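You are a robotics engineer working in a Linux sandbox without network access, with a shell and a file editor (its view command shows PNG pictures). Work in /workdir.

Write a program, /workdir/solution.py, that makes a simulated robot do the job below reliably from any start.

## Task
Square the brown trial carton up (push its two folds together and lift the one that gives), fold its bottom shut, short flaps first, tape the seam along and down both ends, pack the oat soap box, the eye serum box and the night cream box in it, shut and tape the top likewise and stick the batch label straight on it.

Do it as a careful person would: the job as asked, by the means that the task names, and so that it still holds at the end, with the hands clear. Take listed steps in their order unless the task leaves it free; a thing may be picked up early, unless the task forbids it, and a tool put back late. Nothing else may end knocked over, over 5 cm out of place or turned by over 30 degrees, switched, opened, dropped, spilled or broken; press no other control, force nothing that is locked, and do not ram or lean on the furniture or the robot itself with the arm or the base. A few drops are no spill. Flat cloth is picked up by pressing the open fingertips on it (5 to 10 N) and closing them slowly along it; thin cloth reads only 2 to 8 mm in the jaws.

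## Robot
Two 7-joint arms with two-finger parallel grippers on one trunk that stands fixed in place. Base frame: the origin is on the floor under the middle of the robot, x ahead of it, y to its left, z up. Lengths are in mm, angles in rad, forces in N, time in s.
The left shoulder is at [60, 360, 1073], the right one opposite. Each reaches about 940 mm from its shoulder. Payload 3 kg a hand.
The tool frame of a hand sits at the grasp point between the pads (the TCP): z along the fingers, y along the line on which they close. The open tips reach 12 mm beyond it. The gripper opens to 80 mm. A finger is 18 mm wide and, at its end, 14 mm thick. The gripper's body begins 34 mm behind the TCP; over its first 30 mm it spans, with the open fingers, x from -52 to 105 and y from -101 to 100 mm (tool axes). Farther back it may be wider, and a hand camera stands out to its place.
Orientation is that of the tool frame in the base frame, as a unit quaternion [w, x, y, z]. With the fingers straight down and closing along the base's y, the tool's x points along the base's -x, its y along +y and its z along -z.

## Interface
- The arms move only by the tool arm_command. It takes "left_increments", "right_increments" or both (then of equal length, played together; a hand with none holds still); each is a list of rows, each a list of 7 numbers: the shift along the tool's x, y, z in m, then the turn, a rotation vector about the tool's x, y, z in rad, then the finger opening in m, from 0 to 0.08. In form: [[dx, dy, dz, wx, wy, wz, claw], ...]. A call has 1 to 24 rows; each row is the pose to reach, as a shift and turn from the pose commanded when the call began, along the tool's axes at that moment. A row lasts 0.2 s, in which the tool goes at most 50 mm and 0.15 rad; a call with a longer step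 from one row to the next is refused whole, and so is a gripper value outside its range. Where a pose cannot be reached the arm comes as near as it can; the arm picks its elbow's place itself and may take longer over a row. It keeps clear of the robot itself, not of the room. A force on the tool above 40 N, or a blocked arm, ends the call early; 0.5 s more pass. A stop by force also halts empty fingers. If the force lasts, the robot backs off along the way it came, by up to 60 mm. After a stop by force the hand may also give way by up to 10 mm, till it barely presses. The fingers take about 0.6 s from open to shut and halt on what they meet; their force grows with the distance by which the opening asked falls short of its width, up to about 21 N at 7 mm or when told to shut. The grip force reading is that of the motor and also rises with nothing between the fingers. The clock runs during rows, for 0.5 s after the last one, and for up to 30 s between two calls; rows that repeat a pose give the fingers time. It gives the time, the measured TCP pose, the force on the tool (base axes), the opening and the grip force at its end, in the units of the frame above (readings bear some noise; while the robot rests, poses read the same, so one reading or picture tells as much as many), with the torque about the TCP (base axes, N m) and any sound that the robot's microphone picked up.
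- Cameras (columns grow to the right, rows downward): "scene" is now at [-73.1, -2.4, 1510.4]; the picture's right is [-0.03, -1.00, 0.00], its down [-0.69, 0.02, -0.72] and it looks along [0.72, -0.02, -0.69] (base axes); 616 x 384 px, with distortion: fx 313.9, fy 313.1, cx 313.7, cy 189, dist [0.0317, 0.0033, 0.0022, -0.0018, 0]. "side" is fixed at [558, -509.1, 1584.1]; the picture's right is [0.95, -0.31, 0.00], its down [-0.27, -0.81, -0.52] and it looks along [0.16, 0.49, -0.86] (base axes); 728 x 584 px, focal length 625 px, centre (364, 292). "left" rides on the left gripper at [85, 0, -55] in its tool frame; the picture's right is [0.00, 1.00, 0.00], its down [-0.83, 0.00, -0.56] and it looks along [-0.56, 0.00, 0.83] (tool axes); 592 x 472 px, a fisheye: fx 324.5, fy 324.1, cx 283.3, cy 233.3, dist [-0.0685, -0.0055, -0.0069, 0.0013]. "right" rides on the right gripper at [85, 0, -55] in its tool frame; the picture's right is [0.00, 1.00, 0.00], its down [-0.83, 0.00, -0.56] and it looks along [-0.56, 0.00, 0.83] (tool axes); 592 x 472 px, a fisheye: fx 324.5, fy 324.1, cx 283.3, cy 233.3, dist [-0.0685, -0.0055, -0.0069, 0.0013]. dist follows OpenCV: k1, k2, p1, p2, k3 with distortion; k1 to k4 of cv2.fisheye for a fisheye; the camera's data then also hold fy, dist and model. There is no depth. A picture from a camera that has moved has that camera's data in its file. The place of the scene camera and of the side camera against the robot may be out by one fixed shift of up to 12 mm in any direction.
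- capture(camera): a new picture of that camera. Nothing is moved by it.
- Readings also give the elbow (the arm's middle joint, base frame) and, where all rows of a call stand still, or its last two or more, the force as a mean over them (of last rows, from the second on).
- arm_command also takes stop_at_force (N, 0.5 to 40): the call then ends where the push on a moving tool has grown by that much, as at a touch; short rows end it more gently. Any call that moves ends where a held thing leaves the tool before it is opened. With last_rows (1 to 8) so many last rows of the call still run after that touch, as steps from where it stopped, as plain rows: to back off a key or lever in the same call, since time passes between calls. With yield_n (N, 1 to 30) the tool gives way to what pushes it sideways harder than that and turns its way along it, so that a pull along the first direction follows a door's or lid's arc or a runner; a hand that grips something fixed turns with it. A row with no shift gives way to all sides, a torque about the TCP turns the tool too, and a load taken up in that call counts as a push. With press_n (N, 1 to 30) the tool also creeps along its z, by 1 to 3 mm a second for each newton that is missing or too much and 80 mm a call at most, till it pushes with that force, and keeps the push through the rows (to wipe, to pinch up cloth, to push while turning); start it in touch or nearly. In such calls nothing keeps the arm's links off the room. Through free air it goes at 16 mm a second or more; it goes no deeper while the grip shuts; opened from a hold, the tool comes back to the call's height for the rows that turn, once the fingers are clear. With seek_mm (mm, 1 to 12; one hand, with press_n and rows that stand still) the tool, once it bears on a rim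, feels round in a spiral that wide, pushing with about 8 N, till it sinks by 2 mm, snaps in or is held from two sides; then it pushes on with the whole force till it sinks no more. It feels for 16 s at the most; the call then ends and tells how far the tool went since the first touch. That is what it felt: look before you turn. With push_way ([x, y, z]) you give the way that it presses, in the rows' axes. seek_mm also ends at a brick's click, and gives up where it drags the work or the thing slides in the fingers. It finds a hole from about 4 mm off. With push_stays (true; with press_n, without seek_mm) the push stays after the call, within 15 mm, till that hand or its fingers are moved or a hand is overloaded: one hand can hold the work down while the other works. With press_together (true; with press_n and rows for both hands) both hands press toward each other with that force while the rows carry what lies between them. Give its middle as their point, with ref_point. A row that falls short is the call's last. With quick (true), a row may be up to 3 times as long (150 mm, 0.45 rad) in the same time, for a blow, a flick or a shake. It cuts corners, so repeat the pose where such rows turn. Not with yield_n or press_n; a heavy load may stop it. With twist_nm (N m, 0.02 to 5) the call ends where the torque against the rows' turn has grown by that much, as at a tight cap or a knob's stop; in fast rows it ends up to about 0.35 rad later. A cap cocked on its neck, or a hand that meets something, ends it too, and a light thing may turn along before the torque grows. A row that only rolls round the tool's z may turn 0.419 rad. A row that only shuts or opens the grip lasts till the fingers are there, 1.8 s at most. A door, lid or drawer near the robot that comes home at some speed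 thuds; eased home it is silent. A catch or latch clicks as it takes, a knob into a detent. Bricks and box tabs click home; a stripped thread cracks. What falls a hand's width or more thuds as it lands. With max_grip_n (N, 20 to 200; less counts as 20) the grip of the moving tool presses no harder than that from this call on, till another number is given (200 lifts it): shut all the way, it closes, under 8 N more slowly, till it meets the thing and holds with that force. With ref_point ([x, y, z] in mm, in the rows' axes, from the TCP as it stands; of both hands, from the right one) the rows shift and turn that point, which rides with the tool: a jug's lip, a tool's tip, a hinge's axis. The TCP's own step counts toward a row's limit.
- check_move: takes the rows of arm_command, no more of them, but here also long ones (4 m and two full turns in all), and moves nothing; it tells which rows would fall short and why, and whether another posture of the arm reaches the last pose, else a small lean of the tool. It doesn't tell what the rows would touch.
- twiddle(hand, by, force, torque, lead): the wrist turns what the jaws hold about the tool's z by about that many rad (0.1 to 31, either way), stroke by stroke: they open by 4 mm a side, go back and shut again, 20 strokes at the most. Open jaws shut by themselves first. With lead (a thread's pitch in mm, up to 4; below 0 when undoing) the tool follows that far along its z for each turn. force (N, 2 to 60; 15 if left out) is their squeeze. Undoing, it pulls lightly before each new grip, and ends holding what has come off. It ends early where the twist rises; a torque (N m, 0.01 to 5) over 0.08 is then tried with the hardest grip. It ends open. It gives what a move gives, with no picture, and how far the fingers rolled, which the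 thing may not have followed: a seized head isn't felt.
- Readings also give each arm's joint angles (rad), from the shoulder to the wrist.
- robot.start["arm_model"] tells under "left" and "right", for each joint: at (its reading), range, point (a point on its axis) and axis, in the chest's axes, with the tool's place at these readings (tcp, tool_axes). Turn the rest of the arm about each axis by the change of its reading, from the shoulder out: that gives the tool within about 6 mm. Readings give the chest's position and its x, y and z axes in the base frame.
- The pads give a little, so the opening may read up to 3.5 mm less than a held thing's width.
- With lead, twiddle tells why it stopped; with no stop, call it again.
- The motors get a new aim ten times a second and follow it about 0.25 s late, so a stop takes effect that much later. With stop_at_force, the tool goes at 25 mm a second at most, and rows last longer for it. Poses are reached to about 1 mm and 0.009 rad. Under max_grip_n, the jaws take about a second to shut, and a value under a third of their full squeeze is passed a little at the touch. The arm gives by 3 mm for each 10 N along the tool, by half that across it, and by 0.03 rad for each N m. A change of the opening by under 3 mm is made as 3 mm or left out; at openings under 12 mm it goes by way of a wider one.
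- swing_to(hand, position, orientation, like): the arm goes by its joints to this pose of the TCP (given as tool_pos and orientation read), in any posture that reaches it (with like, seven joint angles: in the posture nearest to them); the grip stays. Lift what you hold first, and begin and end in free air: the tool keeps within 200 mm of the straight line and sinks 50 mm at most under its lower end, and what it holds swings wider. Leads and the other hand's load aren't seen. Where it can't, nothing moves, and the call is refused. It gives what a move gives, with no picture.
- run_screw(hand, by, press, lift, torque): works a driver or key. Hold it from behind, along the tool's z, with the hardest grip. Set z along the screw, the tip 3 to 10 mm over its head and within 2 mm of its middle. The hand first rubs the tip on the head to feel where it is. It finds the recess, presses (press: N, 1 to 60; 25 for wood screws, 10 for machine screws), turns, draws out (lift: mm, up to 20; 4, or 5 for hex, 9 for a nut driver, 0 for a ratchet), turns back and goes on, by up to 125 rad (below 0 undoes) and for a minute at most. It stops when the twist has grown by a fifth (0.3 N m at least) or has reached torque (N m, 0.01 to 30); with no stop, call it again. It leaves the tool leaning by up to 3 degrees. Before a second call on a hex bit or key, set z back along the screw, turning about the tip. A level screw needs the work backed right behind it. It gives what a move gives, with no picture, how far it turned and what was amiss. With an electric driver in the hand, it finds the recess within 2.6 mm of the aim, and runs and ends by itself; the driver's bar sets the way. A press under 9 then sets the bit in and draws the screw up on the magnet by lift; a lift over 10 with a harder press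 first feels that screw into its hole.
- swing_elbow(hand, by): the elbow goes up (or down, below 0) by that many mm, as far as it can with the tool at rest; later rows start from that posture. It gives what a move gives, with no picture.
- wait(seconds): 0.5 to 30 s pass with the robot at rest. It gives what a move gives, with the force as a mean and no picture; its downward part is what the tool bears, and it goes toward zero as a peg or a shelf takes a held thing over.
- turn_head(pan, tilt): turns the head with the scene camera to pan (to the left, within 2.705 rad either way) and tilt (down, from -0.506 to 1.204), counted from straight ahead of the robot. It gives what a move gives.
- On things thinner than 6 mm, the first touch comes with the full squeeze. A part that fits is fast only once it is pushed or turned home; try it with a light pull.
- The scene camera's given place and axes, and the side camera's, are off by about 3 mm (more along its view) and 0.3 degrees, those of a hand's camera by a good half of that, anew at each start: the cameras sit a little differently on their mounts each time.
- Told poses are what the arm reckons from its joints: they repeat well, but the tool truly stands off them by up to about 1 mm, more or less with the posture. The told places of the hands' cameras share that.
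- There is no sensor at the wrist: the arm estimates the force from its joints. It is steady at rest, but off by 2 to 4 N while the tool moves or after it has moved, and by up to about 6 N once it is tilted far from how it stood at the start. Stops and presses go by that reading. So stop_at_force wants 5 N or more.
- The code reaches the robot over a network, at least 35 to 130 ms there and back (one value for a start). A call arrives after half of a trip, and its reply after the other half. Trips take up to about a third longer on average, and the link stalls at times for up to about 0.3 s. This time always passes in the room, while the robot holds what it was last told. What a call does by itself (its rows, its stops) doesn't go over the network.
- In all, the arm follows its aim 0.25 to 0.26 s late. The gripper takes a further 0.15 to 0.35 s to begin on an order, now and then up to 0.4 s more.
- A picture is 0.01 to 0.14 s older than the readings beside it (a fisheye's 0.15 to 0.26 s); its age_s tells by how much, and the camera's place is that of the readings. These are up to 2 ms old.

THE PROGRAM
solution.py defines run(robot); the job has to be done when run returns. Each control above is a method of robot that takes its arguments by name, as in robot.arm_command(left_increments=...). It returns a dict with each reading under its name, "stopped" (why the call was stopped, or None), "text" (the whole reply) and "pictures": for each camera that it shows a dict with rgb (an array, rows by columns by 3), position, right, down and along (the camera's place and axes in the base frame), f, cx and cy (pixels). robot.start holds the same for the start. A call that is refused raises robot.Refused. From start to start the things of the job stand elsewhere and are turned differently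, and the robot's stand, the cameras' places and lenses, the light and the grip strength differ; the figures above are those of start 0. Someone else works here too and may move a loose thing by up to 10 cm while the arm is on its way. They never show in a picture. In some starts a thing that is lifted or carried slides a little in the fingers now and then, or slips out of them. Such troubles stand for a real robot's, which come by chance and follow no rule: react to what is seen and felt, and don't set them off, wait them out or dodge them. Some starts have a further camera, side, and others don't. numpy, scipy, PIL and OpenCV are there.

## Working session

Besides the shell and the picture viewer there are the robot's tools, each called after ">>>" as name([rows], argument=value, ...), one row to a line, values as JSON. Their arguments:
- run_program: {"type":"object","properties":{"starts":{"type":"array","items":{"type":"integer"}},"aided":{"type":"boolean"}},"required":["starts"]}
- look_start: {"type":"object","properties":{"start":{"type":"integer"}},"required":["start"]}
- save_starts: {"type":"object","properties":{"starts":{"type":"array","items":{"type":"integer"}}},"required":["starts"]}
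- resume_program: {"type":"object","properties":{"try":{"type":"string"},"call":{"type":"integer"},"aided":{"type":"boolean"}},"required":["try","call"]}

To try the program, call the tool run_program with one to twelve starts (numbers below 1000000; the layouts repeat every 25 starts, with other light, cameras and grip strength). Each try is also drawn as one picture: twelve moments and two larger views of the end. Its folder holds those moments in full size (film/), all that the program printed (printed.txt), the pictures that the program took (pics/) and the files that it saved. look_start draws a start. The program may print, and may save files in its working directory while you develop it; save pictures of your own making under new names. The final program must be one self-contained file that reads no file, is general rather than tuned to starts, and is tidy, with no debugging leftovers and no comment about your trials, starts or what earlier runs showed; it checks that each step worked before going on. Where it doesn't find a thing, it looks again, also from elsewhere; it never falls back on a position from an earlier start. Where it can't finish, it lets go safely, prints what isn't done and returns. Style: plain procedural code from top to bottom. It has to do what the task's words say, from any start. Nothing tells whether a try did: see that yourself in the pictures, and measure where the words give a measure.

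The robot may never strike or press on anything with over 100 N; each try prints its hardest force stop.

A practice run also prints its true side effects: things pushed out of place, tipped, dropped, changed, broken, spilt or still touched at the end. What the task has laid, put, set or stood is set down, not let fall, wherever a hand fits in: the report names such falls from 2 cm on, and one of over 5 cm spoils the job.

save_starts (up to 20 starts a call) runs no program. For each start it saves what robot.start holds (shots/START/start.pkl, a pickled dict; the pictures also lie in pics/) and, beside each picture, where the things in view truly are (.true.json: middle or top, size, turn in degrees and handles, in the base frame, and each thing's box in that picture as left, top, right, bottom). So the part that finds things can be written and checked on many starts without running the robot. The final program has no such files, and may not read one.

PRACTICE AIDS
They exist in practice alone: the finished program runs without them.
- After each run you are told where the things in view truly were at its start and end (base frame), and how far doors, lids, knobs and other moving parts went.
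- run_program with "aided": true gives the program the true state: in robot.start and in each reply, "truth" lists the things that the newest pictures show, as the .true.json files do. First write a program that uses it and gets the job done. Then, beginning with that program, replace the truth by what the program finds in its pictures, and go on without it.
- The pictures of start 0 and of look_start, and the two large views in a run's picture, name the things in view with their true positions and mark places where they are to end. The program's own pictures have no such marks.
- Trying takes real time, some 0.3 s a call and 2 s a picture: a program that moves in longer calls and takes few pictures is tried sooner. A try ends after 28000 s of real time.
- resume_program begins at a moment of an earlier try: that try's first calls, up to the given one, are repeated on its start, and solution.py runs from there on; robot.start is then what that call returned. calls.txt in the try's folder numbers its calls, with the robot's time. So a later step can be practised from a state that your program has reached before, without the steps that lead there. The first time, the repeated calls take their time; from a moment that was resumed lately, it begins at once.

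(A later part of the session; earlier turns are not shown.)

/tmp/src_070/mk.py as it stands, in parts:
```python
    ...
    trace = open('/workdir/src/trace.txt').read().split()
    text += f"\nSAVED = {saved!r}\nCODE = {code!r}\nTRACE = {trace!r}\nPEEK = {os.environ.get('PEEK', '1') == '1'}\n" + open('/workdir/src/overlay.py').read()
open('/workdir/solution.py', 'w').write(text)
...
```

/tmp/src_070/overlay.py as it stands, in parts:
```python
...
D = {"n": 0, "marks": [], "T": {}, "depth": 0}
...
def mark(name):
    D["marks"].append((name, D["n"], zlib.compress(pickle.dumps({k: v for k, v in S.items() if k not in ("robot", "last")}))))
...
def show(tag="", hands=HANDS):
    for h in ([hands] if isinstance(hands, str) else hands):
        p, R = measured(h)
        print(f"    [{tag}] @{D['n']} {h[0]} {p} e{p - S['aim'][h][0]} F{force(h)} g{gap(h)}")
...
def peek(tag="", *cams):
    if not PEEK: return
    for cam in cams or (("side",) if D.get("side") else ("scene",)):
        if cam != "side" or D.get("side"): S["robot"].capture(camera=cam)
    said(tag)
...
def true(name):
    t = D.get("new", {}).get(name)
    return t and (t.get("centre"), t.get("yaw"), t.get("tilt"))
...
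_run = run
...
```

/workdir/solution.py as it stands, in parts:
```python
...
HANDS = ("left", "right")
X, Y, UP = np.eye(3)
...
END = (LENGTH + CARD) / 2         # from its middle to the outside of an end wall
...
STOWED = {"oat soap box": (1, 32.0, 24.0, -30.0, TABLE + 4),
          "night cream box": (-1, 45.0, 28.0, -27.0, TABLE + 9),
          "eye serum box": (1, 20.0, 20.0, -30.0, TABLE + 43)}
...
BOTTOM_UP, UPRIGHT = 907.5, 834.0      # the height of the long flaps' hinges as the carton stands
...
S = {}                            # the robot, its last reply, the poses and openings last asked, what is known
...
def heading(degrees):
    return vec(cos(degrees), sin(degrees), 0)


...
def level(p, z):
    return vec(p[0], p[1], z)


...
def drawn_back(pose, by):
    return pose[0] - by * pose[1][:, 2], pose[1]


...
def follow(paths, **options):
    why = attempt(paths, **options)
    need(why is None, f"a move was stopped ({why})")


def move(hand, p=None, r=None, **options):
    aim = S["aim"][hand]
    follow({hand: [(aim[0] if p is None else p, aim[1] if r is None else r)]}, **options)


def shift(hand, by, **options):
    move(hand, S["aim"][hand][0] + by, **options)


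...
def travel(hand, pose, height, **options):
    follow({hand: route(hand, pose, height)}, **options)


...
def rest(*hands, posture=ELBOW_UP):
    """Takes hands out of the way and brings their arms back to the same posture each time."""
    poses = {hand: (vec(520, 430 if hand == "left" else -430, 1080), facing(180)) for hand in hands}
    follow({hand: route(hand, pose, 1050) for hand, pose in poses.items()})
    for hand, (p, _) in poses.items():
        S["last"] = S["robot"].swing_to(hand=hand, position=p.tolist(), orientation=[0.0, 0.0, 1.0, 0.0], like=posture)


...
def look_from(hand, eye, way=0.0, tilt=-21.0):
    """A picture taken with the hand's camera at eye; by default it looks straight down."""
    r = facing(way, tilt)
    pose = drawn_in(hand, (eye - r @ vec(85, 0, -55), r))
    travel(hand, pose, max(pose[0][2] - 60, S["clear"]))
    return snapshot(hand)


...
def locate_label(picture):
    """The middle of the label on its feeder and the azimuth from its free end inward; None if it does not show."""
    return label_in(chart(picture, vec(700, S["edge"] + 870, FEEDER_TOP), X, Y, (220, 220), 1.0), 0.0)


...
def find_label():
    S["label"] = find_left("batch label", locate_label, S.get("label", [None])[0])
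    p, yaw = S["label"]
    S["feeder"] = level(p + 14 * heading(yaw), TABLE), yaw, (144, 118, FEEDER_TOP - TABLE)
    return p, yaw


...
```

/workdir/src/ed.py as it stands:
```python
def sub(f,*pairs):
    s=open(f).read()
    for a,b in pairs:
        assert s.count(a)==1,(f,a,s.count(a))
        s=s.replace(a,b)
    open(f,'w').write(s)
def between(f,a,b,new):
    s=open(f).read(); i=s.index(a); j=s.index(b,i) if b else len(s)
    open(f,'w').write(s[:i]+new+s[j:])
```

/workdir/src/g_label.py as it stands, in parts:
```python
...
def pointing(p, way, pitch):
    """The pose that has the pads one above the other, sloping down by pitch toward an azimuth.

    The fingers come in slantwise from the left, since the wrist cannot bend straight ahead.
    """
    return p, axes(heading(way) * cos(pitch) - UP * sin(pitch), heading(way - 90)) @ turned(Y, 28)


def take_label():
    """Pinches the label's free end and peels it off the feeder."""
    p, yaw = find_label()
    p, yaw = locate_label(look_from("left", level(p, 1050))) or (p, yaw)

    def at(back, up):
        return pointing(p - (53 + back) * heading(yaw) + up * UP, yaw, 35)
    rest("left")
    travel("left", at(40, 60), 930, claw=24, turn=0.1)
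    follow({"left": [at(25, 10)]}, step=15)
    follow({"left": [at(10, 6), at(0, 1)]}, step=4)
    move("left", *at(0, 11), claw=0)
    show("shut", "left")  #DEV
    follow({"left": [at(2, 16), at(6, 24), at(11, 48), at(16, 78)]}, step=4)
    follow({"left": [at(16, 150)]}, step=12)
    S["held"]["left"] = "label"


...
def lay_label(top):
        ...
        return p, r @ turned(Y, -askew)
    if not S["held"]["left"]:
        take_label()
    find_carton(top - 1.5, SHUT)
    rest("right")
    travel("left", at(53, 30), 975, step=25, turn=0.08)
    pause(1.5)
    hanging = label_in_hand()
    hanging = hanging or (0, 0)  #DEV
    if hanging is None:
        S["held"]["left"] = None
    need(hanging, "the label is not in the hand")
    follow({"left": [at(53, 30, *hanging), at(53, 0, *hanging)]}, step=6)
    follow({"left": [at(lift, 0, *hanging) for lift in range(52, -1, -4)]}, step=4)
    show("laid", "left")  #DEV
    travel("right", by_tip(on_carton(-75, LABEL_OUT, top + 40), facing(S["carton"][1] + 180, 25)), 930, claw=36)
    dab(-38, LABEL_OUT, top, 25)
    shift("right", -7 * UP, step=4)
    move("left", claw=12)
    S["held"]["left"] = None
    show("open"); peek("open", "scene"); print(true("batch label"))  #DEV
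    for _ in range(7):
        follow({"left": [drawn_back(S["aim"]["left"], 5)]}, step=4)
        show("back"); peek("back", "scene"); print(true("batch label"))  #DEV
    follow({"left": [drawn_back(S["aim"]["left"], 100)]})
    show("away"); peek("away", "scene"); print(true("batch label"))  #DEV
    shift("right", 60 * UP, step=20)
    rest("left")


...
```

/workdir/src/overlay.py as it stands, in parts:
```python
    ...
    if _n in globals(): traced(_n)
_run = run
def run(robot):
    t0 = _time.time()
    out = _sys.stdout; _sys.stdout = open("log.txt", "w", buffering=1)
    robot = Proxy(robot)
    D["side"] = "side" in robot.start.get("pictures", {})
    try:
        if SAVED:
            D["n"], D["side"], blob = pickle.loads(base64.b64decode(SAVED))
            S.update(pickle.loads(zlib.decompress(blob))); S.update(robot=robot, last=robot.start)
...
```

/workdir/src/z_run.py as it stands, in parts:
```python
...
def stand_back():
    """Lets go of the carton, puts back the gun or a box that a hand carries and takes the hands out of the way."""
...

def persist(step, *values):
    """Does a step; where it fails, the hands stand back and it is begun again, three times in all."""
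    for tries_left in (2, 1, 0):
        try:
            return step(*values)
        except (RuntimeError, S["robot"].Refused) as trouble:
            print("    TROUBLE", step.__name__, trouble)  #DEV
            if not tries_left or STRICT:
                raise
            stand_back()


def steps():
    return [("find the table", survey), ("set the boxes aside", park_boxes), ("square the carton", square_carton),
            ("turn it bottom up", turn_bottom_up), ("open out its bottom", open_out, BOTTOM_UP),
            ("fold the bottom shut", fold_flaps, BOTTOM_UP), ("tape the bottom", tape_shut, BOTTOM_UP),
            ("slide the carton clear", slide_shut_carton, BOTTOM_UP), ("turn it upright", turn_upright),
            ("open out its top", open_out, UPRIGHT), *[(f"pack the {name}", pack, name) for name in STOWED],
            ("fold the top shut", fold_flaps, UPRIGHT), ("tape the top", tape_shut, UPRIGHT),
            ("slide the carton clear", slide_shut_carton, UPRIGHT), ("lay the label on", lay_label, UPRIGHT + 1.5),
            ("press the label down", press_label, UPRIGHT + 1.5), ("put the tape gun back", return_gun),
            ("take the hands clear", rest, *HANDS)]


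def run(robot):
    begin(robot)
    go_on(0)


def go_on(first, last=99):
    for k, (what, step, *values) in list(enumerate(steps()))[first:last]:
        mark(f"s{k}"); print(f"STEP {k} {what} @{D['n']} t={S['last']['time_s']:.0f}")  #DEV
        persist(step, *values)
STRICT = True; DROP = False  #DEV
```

>>> resume_program(try="069_start7", call=547, aided=true)

```text
start 7: the program ran to its end; ended at 1352 s after 86 calls; force stops 0; side effects: none; picture: runs/073_start7/film.png
truly, at the start (base frame, mm): brown trial carton middle [714.0, 208.0, 732.0], turned -89.0 degrees; oat soap box middle [626.0, -235.0, 745.0], turned -31.0 degrees; brown trial carton inside top [669.0, 207.0, 808.0], turned -89.0 degrees; eye serum box middle [840.0, -171.0, 747.0], turned -99.0 degrees; night cream box middle [629.0, -118.0, 750.0], turned -146.0 degrees; batch label middle [713.0, 453.0, 805.0], turned -94.0 degrees; brown trial carton left bottom flap middle [628.0, 241.0, 738.0], turned to 0.0 degrees (shut 90.0, open 0.0); brown trial carton front bottom flap middle [625.0, 206.0, 732.0], turned to 0.0 degrees (shut 90.0, open 0.0); brown trial carton left wall middle [713.0, 243.0, 738.0], turned to 2.0 degrees (shut 90.0, open 0.0); label feeder middle [739.0, 451.0, 767.0], turned -94.0 degrees; brown trial carton back bottom flap middle [628.0, 56.0, 741.0], turned to 0.0 degrees (shut 90.0, open 0.0); brown trial carton left top flap middle [798.0, 245.0, 738.0], turned to 0.0 degrees (shut 90.0, open 0.0); brown trial carton front top flap middle [803.0, 210.0, 732.0], turned to 0.0 degrees (shut 90.0, open 0.0); brown trial carton back wall middle [717.0, 59.0, 741.0], turned to 178.0 degrees (shut 90.0, open 0.0)
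truly, at the end (base frame, mm): brown trial carton middle [785.0, 0.0, 782.0], turned -92.0 degrees; oat soap box middle [605.0, -359.0, 745.0], turned 1.0 degrees; batch label middle [677.0, 0.0, 835.0], turned 179.0 degrees; label feeder middle [739.0, 451.0, 767.0], turned -94.0 degrees; brown trial carton back top flap middle [669.0, -2.0, 833.0], turned to 90.2 degrees (shut 90.0, open 0.0); brown trial carton front top flap middle [746.0, 1.0, 833.0], turned to 90.2 degrees (shut 90.0, open 0.0); brown trial carton right top flap middle [704.0, -74.0, 829.0], turned to 89.9 degrees (shut 90.0, open 0.0); brown trial carton left top flap middle [711.0, 73.0, 829.0], turned to 89.9 degrees (shut 90.0, open 0.0); brown trial carton back wall middle [631.0, 0.0, 782.0], turned to 91.9 degrees (shut 90.0, open 0.0)
truly, parts that move: brown trial carton left bottom flap turns from 90 (shut) to 0 (open) degrees: 0 at the start, 0 to 0 on the way, 0 at the end; brown trial carton front bottom flap turns from 90 (shut) to 0 (open) degrees: 0 at the start, 0 to 0 on the way, 0 at the end; brown trial carton left wall turns from 90 (shut) to 0 (open) degrees: 2 at the start, 2 to 88.1 on the way, 88.1 at the end; brown trial carton back bottom flap turns from 90 (shut) to 0 (open) degrees: 0 at the start, 0 to 0 on the way, 0 at the end; brown trial carton left top flap turns from 90 (shut) to 0 (open) degrees: 0 at the start, 0 to 90 on the way, 89.9 at the end; brown trial carton front top flap turns from 90 (shut) to 0 (open) degrees: 0 at the start, 0 to 90.3 on the way, 90.2 at the end; brown trial carton back wall turns from 90 (shut) to 0 (open) degrees: 178 at the start, 91.9 to 178 on the way, 91.9 at the end; brown trial carton back top flap turns from 90 (shut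) to 0 (open) degrees: 90.2 at the start, 90.2 to 90.3 on the way, 90.2 at the end
    label 0.09245813159124784 30.728071218765336 0.06218830396034036
END @633 t=1352.2 real=177
```

```bash
cd /workdir; cat $(ls -d runs/* | tail -1)/log.txt | cut -c1-220
```

```text
STEP 16 lay the label on @547 t=1219
    white [706.3 454.3  -4.4] 0.96 ([713.0, 453.0, 805.0], -94.0, 0)
    white [704.4 455.9  -4.5] 0.97 ([713.0, 453.0, 805.0], -94.0, 0)
    [shut] @561 l [661.  459.1 825.1] e[ 2.4 -0.4  9.1] F[-0.5  0.  18.7] g0.7
    fit [707.    0.9  89. ] 0.975
    T  @566 bt=90 bw=92 ft=90 lt=90 lw=88 rt=90 | C [784.0, 0.0, 782.0] y-92 t90
([672.0, -18.0, 904.0], 179.0, 55) [674.3  18.2 951.2]
    label in hand 69 4.412252021044183e-16 3.999999999999999
    [laid] @578 l [679.3  48.1 863.6] e[ 0.5 -0.3  3.1] F[-0.8  1.3  8.6] g0.4
    [open] @583 l [679.4  48.  864.1] e[-0.4  0.   0.3] F[1.3 0.5 2. ] g12.2
    [open] @583 r [673.2 -41.7 850.1] e[-0.1  0.2  6.9] F[-5.4 -2.5 12.4] g35.5
    T open @584 bt=90 bw=92 ft=90 lt=90 lw=88 rt=90 rw=88 | mid [707.5  -0.5 782. ] az 88.2 | C [784.0, 0.0, 782.0] y-92 t90
([677.0, -3.0, 846.0], 179.0, 0)
    [back] @585 l [682.   51.4 867.1] e[-0.2  0.3  0.2] F[ 1.  -0.1  1.4] g12.2
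    [back] @585 r [673.2 -41.7 850.1] e[-0.1  0.2  6.9] F[-5.7 -2.7 12.9] g35.5
    T back @586 bt=90 bw=92 ft=90 lt=90 lw=88 rt=90 rw=88 | mid [707.5  -0.5 782. ] az 88.2 | C [784.0, 0.0, 782.0] y-92 t90
([677.0, -3.0, 846.0], 179.0, 0)
    [back] @587 l [684.2  54.1 869.9] e[-0.4 -0.1 -0.1] F[ 1.2 -0.2  0.5] g12.2
    [back] @587 r [673.2 -41.7 850.1] e[-0.1  0.2  6.9] F[-5.5 -2.6 12.7] g35.5
    T back @588 bt=90 bw=92 ft=90 lt=90 lw=88 rt=90 rw=88 | mid [707.5  -0.5 782. ] az 88.2 | C [784.0, 0.0, 782.0] y-92 t90
([677.0, -3.0, 846.0], 179.0, 0)
    [back] @589 l [686.2  58.  873.2] e[-0.8  0.7  0.1] F[ 1.4 -0.3  0.5] g12.2
    [back] @589 r [673.2 -41.7 850.1] e[-0.1  0.2  6.9] F[-5.5 -2.6 12.6] g35.5
    T back @590 bt=90 bw=92 ft=90 lt=90 lw=88 rt=90 rw=88 | mid [707.5  -0.5 782. ] az 88.2 | C [784.0, 0.0, 782.0] y-92 t90
([677.0, 0.0, 835.0], 179.0, 0)
    [back] @591 l [689.3  60.3 876.2] e[-0.1 -0.1  0. ] F[0.5 0.8 1.3] g12.2
    [back] @591 r [673.2 -41.7 850.1] e[-0.1  0.2  6.9] F[-4.8 -2.4 11.7] g35.5
    T back @592 bt=90 bw=92 ft=90 lt=90 lw=88 rt=90 rw=88 | mid [707.5  -0.5 782. ] az 88.2 | C [784.0, 0.0, 782.0] y-92 t90
([677.0, 0.0, 835.0], 179.0, 0)
    [back] @593 l [691.5  63.7 879.1] e[-0.3  0.2 -0.2] F[1.  1.3 2.2] g12.2
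    [back] @593 r [673.2 -41.7 850.1] e[-0.1  0.2  6.9] F[-5.6 -3.  12.9] g35.5
    T back @594 bt=90 bw=92 ft=90 lt=90 lw=88 rt=90 rw=88 | mid [707.5  -0.5 782. ] az 88.2 | C [784.0, 0.0, 782.0] y-92 t90
([677.0, 0.0, 835.0], 179.0, 0)
    [back] @595 l [693.7  65.8 882.3] e[-0.5 -0.8 -0.1] F[ 1.5 -0.4  1.2] g12.2
    [back] @595 r [673.2 -41.7 850.1] e[-0.1  0.2  6.9] F[-5.3 -2.3 12.5] g35.5
    T back @596 bt=90 bw=92 ft=90 lt=90 lw=88 rt=90 rw=88 | mid [707.5  -0.5 782. ] az 88.2 | C [784.0, 0.0, 782.0] y-92 t90
([677.0, 0.0, 835.0], 179.0, 0)
    [back] @597 l [696.4  69.7 885.8] e[-0.3 -0.   0.3] F[1.  1.3 1.9] g12.2
    [back] @597 r [673.2 -41.6 850.1] e[-0.1  0.3  6.9] F[-5.2 -2.5 12.3] g35.5
    T back @598 bt=90 bw=92 ft=90 lt=90 lw=88 rt=90 rw=88 | mid [707.5  -0.5 782. ] az 88.2 | C [784.0, 0.0, 782.0] y-92 t90
([677.0, 0.0, 835.0], 179.0, 0)
    [away] @599 l [744.6 131.5 947.5] e[-0.2 -0.2  0.1] F[1.4 0.5 1.3] g12.2
    [away] @599 r [673.2 -41.6 850.1] e[-0.1  0.3  6.9] F[-5.6 -3.  12.7] g35.5
    T away @600 bt=90 bw=92 ft=90 lt=90 lw=88 rt=90 rw=88 | mid [707.5  -0.5 782. ] az 88.2 | C [784.0, 0.0, 782.0] y-92 t90
([677.0, 0.0, 835.0], 179.0, 0)
STEP 17 press the label down @603 t=1312
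    fit [707.8   0.9  88.7] 0.973
    T  @606 bt=90 bw=92 ft=90 lt=90 rt=90 | C [784.0, 0.0, 782.0] y-92 t90
    fit [707.6   0.7  88.8] 0.974
    T  @609 bt=90 bw=92 ft=90 lt=90 rt=90 | C [784.0, 0.0, 782.0] y-92 t90
    white [676.9   8.2 269.1] 0.98 ([677.0, 0.0, 835.0], 179.0, 0)
    fit [707.6   0.4  88.8] 0.974
    T  @631 bt=90 bw=92 ft=90 lt=90 rt=90 | C [785.0, 0.0, 782.0] y-92 t90
    white [677.    8.1 268.9] 0.98 ([677.0, 0.0, 835.0], 179.0, 0)
    label 0.09245813159124784 30.728071218765336 0.06218830396034036
END @633 t=1352.2 real=177
```

```bash
cd /workdir/src; python3 - <<'E'
from ed import *
between('g_label.py', '    show("open"); peek("open"', '    shift("right", 60 * UP, step=20)', '''    follow({"left": [drawn_back(S["aim"]["left"], 35)]}, step=3)
    follow({"left": [drawn_back(S["aim"]["left"], 100)]})
    show("away"); peek("away", "scene"); print(true("batch label"))  #DEV
''')
sub('g_label.py', ('''    hanging = hanging or (0, 0)  #DEV
''',''),
('''def take_label():
    """Pinches the label's free end and peels it off the feeder."""
    p, yaw = find_label()
    p, yaw = locate_label(look_from("left", level(p, 1050))) or (p, yaw)

    def at(back, up):
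        return pointing(p - (53 + back) * heading(yaw) + up * UP, yaw, 35)
    rest("left")
    travel("left", at(40, 60), 930, claw=24, turn=0.1)
    follow({"left": [at(25, 10)]}, step=15)
    follow({"left": [at(10, 6), at(0, 1)]}, step=4)
    move("left", *at(0, 11), claw=0)
    show("shut", "left")  #DEV
    follow({"left": [at(2, 16), at(6, 24), at(11, 48), at(16, 78)]}, step=4)
    follow({"left": [at(16, 150)]}, step=12)
    S["held"]["left"] = "label"
''','''def at_feeder(back, up):
    """A pose of the left hand, given from the free end of the label on the feeder."""
    p, yaw = S["label"]
    return pointing(p - (53 + back) * heading(yaw) + up * UP, yaw, 35)


def take_label():
    """Pinches the label's free end and peels it off the feeder."""
    S["label"] = locate_label(look_from("left", level(find_label()[0], 1050))) or S["label"]
    rest("left")
    travel("left", at_feeder(40, 60), 930, claw=24, turn=0.1)
    follow({"left": [at_feeder(25, 10)]}, step=15)
    follow({"left": [at_feeder(10, 6), at_feeder(0, 1)]}, step=4)
    move("left", *at_feeder(0, 11), claw=0)
    S["held"]["left"] = "label"
    show("shut", "left")  #DEV
    follow({"left": [at_feeder(2, 16), at_feeder(6, 24), at_feeder(11, 48), at_feeder(16, 78)]}, step=4)
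    follow({"left": [at_feeder(16, 150)]}, step=12)


def put_label_back():
    travel("left", at_feeder(-60, 130), 975, step=25, turn=0.08)
    follow({"left": [at_feeder(-60, 100), at_feeder(-25, 75), at_feeder(0, 26)]}, step=8)
    move("left", claw=24)
    S["held"]["left"] = None
    follow({"left": [at_feeder(40, 40), at_feeder(40, 130)]}, step=8)
'''))
between('z_run.py', 'def persist(', None, '''def persist(step, *values):
    """Does a step; where it fails, the hands stand back and it is begun again, three times in all."""
    for tries_left in (2, 1, 0):
        try:
            return step(*values)
        except (RuntimeError, S["robot"].Refused) as trouble:
            print("    TROUBLE", step.__name__, trouble, D["n"]); peek("trouble")  #DEV
            if STRICT: raise KeyError  #DEV
            if not tries_left:
                raise
            stand_back()


def give_up():
    """Lets go of everything and takes the hands clear, as far as that can be done."""
    try:
        stand_back()
        if S["held"]["left"] == "label":
            put_label_back()
            rest("left")
    except (RuntimeError, S["robot"].Refused) as trouble:
        print(f"The hands could not be taken clear: {trouble}.")


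def run(robot):
    begin(robot)
    steps = [("find the table", survey),
             ("set the boxes aside", park_boxes),
             ("square the carton", square_carton),
             ("turn it bottom up", turn_bottom_up),
             ("open out its bottom", open_out, BOTTOM_UP),
             ("fold the bottom shut", fold_flaps, BOTTOM_UP),
             ("tape the bottom", tape_shut, BOTTOM_UP),
             ("slide the carton clear", slide_shut_carton, BOTTOM_UP),
             ("turn it upright", turn_upright),
             ("open out its top", open_out, UPRIGHT),
             *[(f"pack the {name}", pack, name) for name in STOWED],
             ("fold the top shut", fold_flaps, UPRIGHT),
             ("tape the top", tape_shut, UPRIGHT),
             ("slide the carton clear", slide_shut_carton, UPRIGHT),
             ("lay the label on", lay_label, UPRIGHT + 1.5),
             ("press the label down", press_label, UPRIGHT + 1.5),
             ("put the tape gun back", return_gun),
             ("take the hands clear", rest, *HANDS)]
    for done, (_, step, *values) in enumerate(steps):
        if not FIRST <= done < LAST: continue  #DEV
        mark(f"s{done}"); print(f"STEP {done} {_} @{D['n']} t={S['last']['time_s']:.0f}")  #DEV
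        try:
            persist(step, *values)
        except (RuntimeError, robot.Refused) as trouble:
            print(f"Stopped: {trouble}. Not done: {', '.join(what for what, *_ in steps[done:])}.")
            return give_up()
    print("The carton is packed, taped and labelled.")
''')
sub('overlay.py', ('''_run = run
''','''_run = run
STRICT = False; DROP = False; FIRST, LAST = 0, 99
def go_on(first, last=99):
    global FIRST, LAST, begin
    FIRST, LAST = first, last
    keep, begin = begin, lambda robot: None
    try: _run(S["robot"])
    finally: begin = keep
'''))
E
cat > /workdir/brief <<'E'
#!/bin/bash
# short log of runs matching $1
for d in /workdir/runs/$1*; do echo "== $(basename $d)"; grep -E "^STEP|TROUBLE|!!|\*\*|DEV EXC|Error|Stopped|could not|^END|    label |The carton is" $d/log.txt | awk '/^STEP/{s=$2" "$(NF-1)" "$NF; next}{if(s){printf "[%s] ",s; s=""}; print}' | cut -c1-${2:-190}; done
E
chmod +x /workdir/brief; ./mk.py final && python3 -m pyflakes /workdir/solution.py; ./mk.py dev
```

```text
python3.13: No module named pyflakes
```

>>> run_program(starts=[14,3,0,12], aided=true)

```text
start 14: the program ran to its end; ended at 710 s after 355 calls; force stops 0; side effects: none; picture: runs/074_start14/film.png
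truly, at the start (base frame, mm): brown trial carton middle [699.0, 92.0, 732.0], turned -84.0 degrees; oat soap box middle [766.0, -399.0, 745.0], turned -45.0 degrees; brown trial carton inside top [655.0, 87.0, 808.0], turned -84.0 degrees; eye serum box middle [888.0, -244.0, 747.0], turned 36.0 degrees; night cream box middle [671.0, -263.0, 750.0], turned -152.0 degrees; batch label middle [713.0, 311.0, 805.0], turned -93.0 degrees; label feeder middle [739.0, 310.0, 767.0], turned -93.0 degrees; brown trial carton left bottom flap middle [611.0, 118.0, 738.0], turned to 0.0 degrees (shut 90.0, open 0.0); brown trial carton right bottom flap middle [634.0, -101.0, 734.0], turned to -0.0 degrees (shut 90.0, open 0.0); brown trial carton left wall middle [696.0, 127.0, 738.0], turned to 2.0 degrees (shut 90.0, open 0.0); brown trial carton front bottom flap middle [611.0, 82.0, 732.0], turned to 0.0 degrees (shut 90.0, open 0.0); brown trial carton back bottom flap middle [627.0, -67.0, 741.0], turned to 0.0 degrees (shut 90.0, open 0.0); brown trial carton right wall middle [719.0, -92.0, 734.0], turned to 2.0 degrees (shut 90.0, open 0.0); brown trial carton back wall middle [715.0, -57.0, 741.0], turned to 178.0 degrees (shut 90.0, open 0.0); brown trial carton left top flap middle [780.0, 136.0, 738.0], turned to 0.0 degrees (shut 90.0, open 0.0); brown trial carton front top flap middle [788.0, 101.0, 732.0], turned to 0.0 degrees (shut 90.0, open 0.0)
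truly, at the end (base frame, mm): brown trial carton middle [339.0, 66.0, 155.0], turned 82.0 degrees; oat soap box middle [659.0, -509.0, 745.0], turned 1.0 degrees; brown trial carton inside top [295.0, 72.0, 79.0], turned 82.0 degrees; eye serum box middle [847.0, -509.0, 747.0], turned 0.0 degrees; night cream box middle [748.0, -509.0, 750.0], turned 180.0 degrees; batch label middle [713.0, 311.0, 805.0], turned -93.0 degrees; label feeder middle [739.0, 310.0, 767.0], turned -93.0 degrees
truly, parts that move: brown trial carton left bottom flap turns from 90 (shut) to 0 (open) degrees: 0 at the start, 0 to 153 on the way, 90 at the end; brown trial carton right bottom flap turns from 90 (shut) to 0 (open) degrees: -0 at the start, -0 to 152.9 on the way, 89.9 at the end; brown trial carton left wall turns from 90 (shut) to 0 (open) degrees: 2 at the start, 2 to 135 on the way, 89.4 at the end; brown trial carton front bottom flap turns from 90 (shut) to 0 (open) degrees: 0 at the start, -76.2 to 90.3 on the way, 53.2 at the end; brown trial carton back bottom flap turns from 90 (shut) to 0 (open) degrees: 0 at the start, -74.5 to 90.3 on the way, 53.2 at the end; brown trial carton right wall turns from 90 (shut) to 0 (open) degrees: 2 at the start, 2 to 135 on the way, 89.4 at the end; brown trial carton back wall turns from 90 (shut) to 0 (open) degrees: 178 at the start, 45 to 178 on the way, 90.6 at the end; brown trial carton left top flap turns from 90 (shut) to 0 (open) degrees: 0 at the start, 0 to 0 on the way, 0 at the end
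> lay_gun_down @345 t=684
END @355 t=710.0 real=951

start 3: the program ran to its end; ended at 826 s after 387 calls; force stops 2, the hardest at 55 N; side effects: tc carton back top is still touched; tc soap is still touched; picture: runs/074_start3/film.png
truly, at the start (base frame, mm): oat soap box middle [664.0, -316.0, 745.0], turned 43.0 degrees; brown trial carton inside top [677.0, 139.0, 808.0], turned -88.0 degrees; eye serum box middle [795.0, -206.0, 747.0], turned 50.0 degrees; night cream box middle [770.0, -316.0, 750.0], turned -54.0 degrees; batch label middle [725.0, 349.0, 805.0], turned -87.0 degrees; brown trial carton left bottom flap middle [636.0, 173.0, 738.0], turned to 0.0 degrees (shut 90.0, open 0.0); brown trial carton front bottom flap middle [633.0, 138.0, 732.0], turned to 0.0 degrees (shut 90.0, open 0.0); label feeder middle [751.0, 350.0, 767.0], turned -87.0 degrees; brown trial carton left wall middle [721.0, 175.0, 738.0], turned to 2.0 degrees (shut 90.0, open 0.0); brown trial carton back bottom flap middle [637.0, -12.0, 741.0], turned to 0.0 degrees (shut 90.0, open 0.0); brown trial carton left top flap middle [806.0, 178.0, 738.0], turned to 0.0 degrees (shut 90.0, open 0.0)
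truly, at the end (base frame, mm): brown trial carton middle [600.0, -475.0, 780.0], turned 90.0 degrees; oat soap box middle [682.0, -457.0, 842.0], turned -1.0 degrees; brown trial carton inside top [687.0, -475.0, 760.0], turned 90.0 degrees; eye serum box middle [860.0, -457.0, 747.0], turned 0.0 degrees; night cream box middle [769.0, -451.0, 750.0], turned -86.0 degrees; batch label middle [725.0, 349.0, 805.0], turned -87.0 degrees; brown trial carton back top flap middle [719.0, -471.0, 909.0], turned to 3.3 degrees (shut 90.0, open 0.0); brown trial carton back wall middle [747.0, -469.0, 825.0], turned to 92.4 degrees (shut 90.0, open 0.0); brown trial carton front top flap middle [573.0, -476.0, 865.0], turned to -1.2 degrees (shut 90.0, open 0.0); brown trial carton back bottom flap middle [725.0, -469.0, 766.0], turned to 90.2 degrees (shut 90.0, open 0.0); brown trial carton right wall middle [674.0, -360.0, 804.0], turned to 87.6 degrees (shut 90.0, open 0.0); brown trial carton front bottom flap middle [651.0, -474.0, 743.0], turned to 90.2 degrees (shut 90.0, open 0.0); brown trial carton right bottom flap middle [689.0, -398.0, 759.0], turned to 89.9 degrees (shut 90.0, open 0.0); brown trial carton right top flap middle [649.0, -351.0, 884.0], turned to -15.2 degrees (shut 90.0, open 0.0); brown trial carton left top flap middle [649.0, -573.0, 881.0], turned to 18.4 degrees (shut 90.0, open 0.0); brown trial carton left bottom flap middle [686.0, -545.0, 757.0], turned to 89.9 degrees (shut 90.0, open 0.0)
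truly, parts that move: brown trial carton left bottom flap turns from 90 (shut) to 0 (open) degrees: 0 at the start, 0 to 150 on the way, 89.9 at the end; brown trial carton front bottom flap turns from 90 (shut) to 0 (open) degrees: 0 at the start, -75.7 to 90.3 on the way, 90.2 at the end; brown trial carton left wall turns from 90 (shut) to 0 (open) degrees: 2 at the start, 2 to 135 on the way, 87.6 at the end; brown trial carton back bottom flap turns from 90 (shut) to 0 (open) degrees: 0 at the start, -73.6 to 90.3 on the way, 90.2 at the end; brown trial carton left top flap turns from 90 (shut) to 0 (open) degrees: 0 at the start, 0 to 40.6 on the way, 18.4 at the end; brown trial carton right bottom flap turns from 90 (shut) to 0 (open) degrees: -0 at the start, -0 to 154 on the way, 89.9 at the end; brown trial carton right wall turns from 90 (shut) to 0 (open) degrees: 2 at the start, 2 to 135 on the way, 87.6 at the end; brown trial carton back wall turns from 90 (shut) to 0 (open) degrees: 178 at the start, 45 to 178 on the way, 92.4 at the end
The hands could not be taken clear: a move was stopped (stopped in row 12 (right hand): the force on the tool passed its limit at 53 N (the readings are from after the stop); the commanded pose is nowEND @387 t=826.1 real=1152

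start 0: the program ran to its end; ended at 695 s after 343 calls; force stops 0; side effects: none; picture: runs/074_start0/film.png
truly, at the start (base frame, mm): brown trial carton middle [735.0, 105.0, 732.0], turned -90.0 degrees; oat soap box middle [609.0, -346.0, 745.0], turned 164.0 degrees; brown trial carton inside top [690.0, 105.0, 808.0], turned -90.0 degrees; eye serum box middle [826.0, -206.0, 747.0], turned -142.0 degrees; night cream box middle [751.0, -374.0, 750.0], turned -60.0 degrees; batch label middle [675.0, 315.0, 805.0], turned -90.0 degrees; label feeder middle [701.0, 315.0, 767.0], turned -90.0 degrees; brown trial carton left bottom flap middle [650.0, 140.0, 738.0], turned to 0.0 degrees (shut 90.0, open 0.0); brown trial carton left wall middle [735.0, 140.0, 738.0], turned to 2.0 degrees (shut 90.0, open 0.0); brown trial carton front bottom flap middle [646.0, 105.0, 732.0], turned to 0.0 degrees (shut 90.0, open 0.0); blue tape gun middle [764.0, 469.0, 759.0], turned 10.0 degrees; brown trial carton left top flap middle [820.0, 140.0, 738.0], turned to 0.0 degrees (shut 90.0, open 0.0); brown trial carton right bottom flap middle [650.0, -80.0, 734.0], turned to -0.0 degrees (shut 90.0, open 0.0); brown trial carton back bottom flap middle [646.0, -45.0, 741.0], turned to 0.0 degrees (shut 90.0, open 0.0); brown trial carton front top flap middle [824.0, 105.0, 732.0], turned to 0.0 degrees (shut 90.0, open 0.0); brown trial carton right wall middle [735.0, -80.0, 734.0], turned to 2.0 degrees (shut 90.0, open 0.0)
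truly, at the end (base frame, mm): brown trial carton middle [608.0, 113.0, 856.0], turned -141.0 degrees; oat soap box middle [626.0, -513.0, 745.0], turned -180.0 degrees; eye serum box middle [815.0, -513.0, 747.0], turned -180.0 degrees; night cream box middle [714.0, -513.0, 750.0], turned -90.0 degrees; batch label middle [675.0, 315.0, 805.0], turned -90.0 degrees; label feeder middle [701.0, 315.0, 767.0], turned -90.0 degrees; brown trial carton front bottom flap middle [627.0, 89.0, 930.0], turned to 53.3 degrees (shut 90.0, open 0.0); brown trial carton left bottom flap middle [711.0, 99.0, 904.0], turned to 88.6 degrees (shut 90.0, open 0.0); blue tape gun middle [765.0, 519.0, 759.0], turned 11.0 degrees; brown trial carton left wall middle [741.0, 121.0, 856.0], turned to 87.9 degrees (shut 90.0, open 0.0)
truly, parts that move: brown trial carton left bottom flap turns from 90 (shut) to 0 (open) degrees: 0 at the start, 0 to 150.3 on the way, 88.6 at the end; brown trial carton left wall turns from 90 (shut) to 0 (open) degrees: 2 at the start, 2 to 135 on the way, 87.9 at the end; brown trial carton front bottom flap turns from 90 (shut) to 0 (open) degrees: 0 at the start, -76.2 to 90.3 on the way, 53.3 at the end; brown trial carton left top flap turns from 90 (shut) to 0 (open) degrees: 0 at the start, 0 to 0 on the way, 0 at the end; brown trial carton right bottom flap turns from 90 (shut) to 0 (open) degrees: -0 at the start, -0 to 151.3 on the way, 88.9 at the end; brown trial carton back bottom flap turns from 90 (shut) to 0 (open) degrees: 0 at the start, -75.5 to 90.3 on the way, 53.3 at the end; brown trial carton front top flap turns from 90 (shut) to 0 (open) degrees: 0 at the start, -0.8 to 0.9 on the way, 0.9 at the end; brown trial carton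 right wall turns from 90 (shut) to 0 (open) degrees: 2 at the start, 2 to 135 on the way, 87.9 at the end
> lay_gun_down @334 t=672
END @343 t=695.4 real=956

start 12: the program ran to its end; ended at 692 s after 335 calls; force stops 0; side effects: none; picture: runs/074_start12/film.png
truly, at the start (base frame, mm): oat soap box middle [674.0, -72.0, 745.0], turned 146.0 degrees; brown trial carton inside top [679.0, 267.0, 808.0], turned -100.0 degrees; eye serum box middle [587.0, -73.0, 747.0], turned -93.0 degrees; night cream box middle [644.0, -243.0, 750.0], turned -134.0 degrees; batch label middle [757.0, 457.0, 805.0], turned -93.0 degrees; brown trial carton left bottom flap middle [645.0, 309.0, 738.0], turned to 0.0 degrees (shut 90.0, open 0.0); brown trial carton right wall middle [690.0, 77.0, 734.0], turned to 2.0 degrees (shut 90.0, open 0.0); brown trial carton front bottom flap middle [635.0, 275.0, 732.0], turned to 0.0 degrees (shut 90.0, open 0.0); brown trial carton right top flap middle [773.0, 62.0, 734.0], turned to -0.0 degrees (shut 90.0, open 0.0); brown trial carton right bottom flap middle [606.0, 92.0, 734.0], turned to -0.0 degrees (shut 90.0, open 0.0); brown trial carton back wall middle [696.0, 112.0, 741.0], turned to 178.0 degrees (shut 90.0, open 0.0); brown trial carton back top flap middle [783.0, 96.0, 741.0], turned to 0.0 degrees (shut 90.0, open 0.0); brown trial carton back bottom flap middle [608.0, 128.0, 741.0], turned to 0.0 degrees (shut 90.0, open 0.0); brown trial carton left wall middle [729.0, 294.0, 738.0], turned to 2.0 degrees (shut 90.0, open 0.0); label feeder middle [783.0, 456.0, 767.0], turned -93.0 degrees; brown trial carton left top flap middle [813.0, 278.0, 738.0], turned to 0.0 degrees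 (shut 90.0, open 0.0)
truly, at the end (base frame, mm): brown trial carton middle [557.0, 174.0, 856.0], turned -102.0 degrees; oat soap box middle [627.0, -363.0, 745.0], turned 0.0 degrees; brown trial carton inside top [631.0, 157.0, 901.0], turned -102.0 degrees; eye serum box middle [815.0, -363.0, 747.0], turned -180.0 degrees; night cream box middle [716.0, -363.0, 750.0], turned -180.0 degrees; batch label middle [757.0, 457.0, 805.0], turned -93.0 degrees; brown trial carton left bottom flap middle [646.0, 226.0, 904.0], turned to 89.0 degrees (shut 90.0, open 0.0); brown trial carton left wall middle [655.0, 263.0, 856.0], turned to 87.8 degrees (shut 90.0, open 0.0); brown trial carton front bottom flap middle [586.0, 167.0, 930.0], turned to 53.3 degrees (shut 90.0, open 0.0); brown trial carton back bottom flap middle [675.0, 142.0, 930.0], turned to 53.2 degrees (shut 90.0, open 0.0); brown trial carton left top flap middle [655.0, 263.0, 772.0], turned to 0.0 degrees (shut 90.0, open 0.0); brown trial carton right bottom flap middle [616.0, 82.0, 903.0], turned to 89.6 degrees (shut 90.0, open 0.0); brown trial carton front top flap middle [559.0, 173.0, 768.0], turned to 4.1 degrees (shut 90.0, open 0.0); label feeder middle [783.0, 456.0, 767.0], turned -93.0 degrees; brown trial carton back wall middle [705.0, 135.0, 856.0], turned to 92.2 degrees (shut 90.0, open 0.0)
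truly, parts that move: brown trial carton left bottom flap turns from 90 (shut) to 0 (open) degrees: 0 at the start, 0 to 151.6 on the way, 89 at the end; brown trial carton right wall turns from 90 (shut) to 0 (open) degrees: 2 at the start, 2 to 135 on the way, 87.8 at the end; brown trial carton front bottom flap turns from 90 (shut) to 0 (open) degrees: 0 at the start, -75.6 to 90.3 on the way, 53.3 at the end; brown trial carton right top flap turns from 90 (shut) to 0 (open) degrees: -0 at the start, -0 to -0 on the way, -0 at the end; brown trial carton right bottom flap turns from 90 (shut) to 0 (open) degrees: -0 at the start, -0 to 152.7 on the way, 89.6 at the end; brown trial carton back wall turns from 90 (shut) to 0 (open) degrees: 178 at the start, 45 to 178 on the way, 92.2 at the end; brown trial carton back top flap turns from 90 (shut) to 0 (open) degrees: 0 at the start, 0 to 1.5 on the way, 0.7 at the end; brown trial carton back bottom flap turns from 90 (shut) to 0 (open) degrees: 0 at the start, -75 to 90.3 on the way, 53.2 at the end
> lay_gun_down @325 t=665
END @335 t=692.3 real=964
```

```bash
cd /workdir; for r in 074 075 076 077; do ./brief $r; done
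```

```text
== 074_start0
[6 @194 t=420]     TROUBLE tape_shut the tape does not take 240
    TROUBLE tape_shut the tape does not take 285
    TROUBLE tape_shut the tape does not take 330
Stopped: the tape does not take. Not done: tape the bottom, slide the carton clear, turn it upright, open out its top, pack the oat soap box, pack the night cream box, pack the eye serum box
END @343 t=695.4 real=956
== 074_start12
[6 @195 t=419]     TROUBLE tape_shut the tape does not take 241
   !! 279 ['left hand out of reach, approached as far as the arm can: row 17 (row 17: joint 5 at its end (1 is at the shoulder); short by 6.0 mm and 0.0 rad)']
    TROUBLE tape_shut a move was stopped (out of reach) 279
   !! 321 ['left hand out of reach, approached as far as the arm can: row 17 (row 17: joint 5 at its end (1 is at the shoulder); short by 7.0 mm and 0.0 rad)']
    TROUBLE tape_shut a move was stopped (out of reach) 321
Stopped: a move was stopped (out of reach). Not done: tape the bottom, slide the carton clear, turn it upright, open out its top, pack the oat soap box, pack the night cream box, pack the ey
END @335 t=692.3 real=964
== 074_start14
[1 @5 t=6]    !! 34 stopped in row 4 (right hand): the held thing left the tool; the commanded pose is now the measured one
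   !! 62 stopped in row 7 (right hand): the held thing left the tool; the commanded pose is now the measured one
[6 @220 t=461]     TROUBLE tape_shut the tape does not take 266
   ** 271 heard: thud
    TROUBLE tape_shut the carton does not stand as it should 303
    TROUBLE tape_shut the carton does not stand as it should 341
Stopped: the carton does not stand as it should. Not done: tape the bottom, slide the carton clear, turn it upright, open out its top, pack the oat soap box, pack the night cream box, pack t
END @355 t=710.0 real=951
== 074_start3
[6 @195 t=424]    ** 247 heard: snap
   ** 277 heard: snap
[10 @361 t=772]     TROUBLE pack the oat soap box does not go down into the carton 377
   ** 383 heard: thud
   !! 383 stopped in row 12 (right hand): the force on the tool passed its limit at 55 N (the readings are from after the stop); the commanded pose is now the m
Stopped: a move was stopped (stopped in row 12 (right hand): the force on the tool passed its limit at 55 N (the readings are from after the stop); the commanded pose is now the measured one
   !! 387 stopped in row 12 (right hand): the force on the tool passed its limit at 53 N (the readings are from after the stop); the commanded pose is now the m
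The hands could not be taken clear: a move was stopped (stopped in row 12 (right hand): the force on the tool passed its limit at 53 N (the readings are from after the stop); the commanded p
END @387 t=826.1 real=1152
== 075*
== 076*
== 077*grep: /workdir/runs/075*/log.txt: No such file or directory
grep: /workdir/runs/076*/log.txt: No such file or directory
grep: /workdir/runs/077*/log.txt: No such file or directory
```

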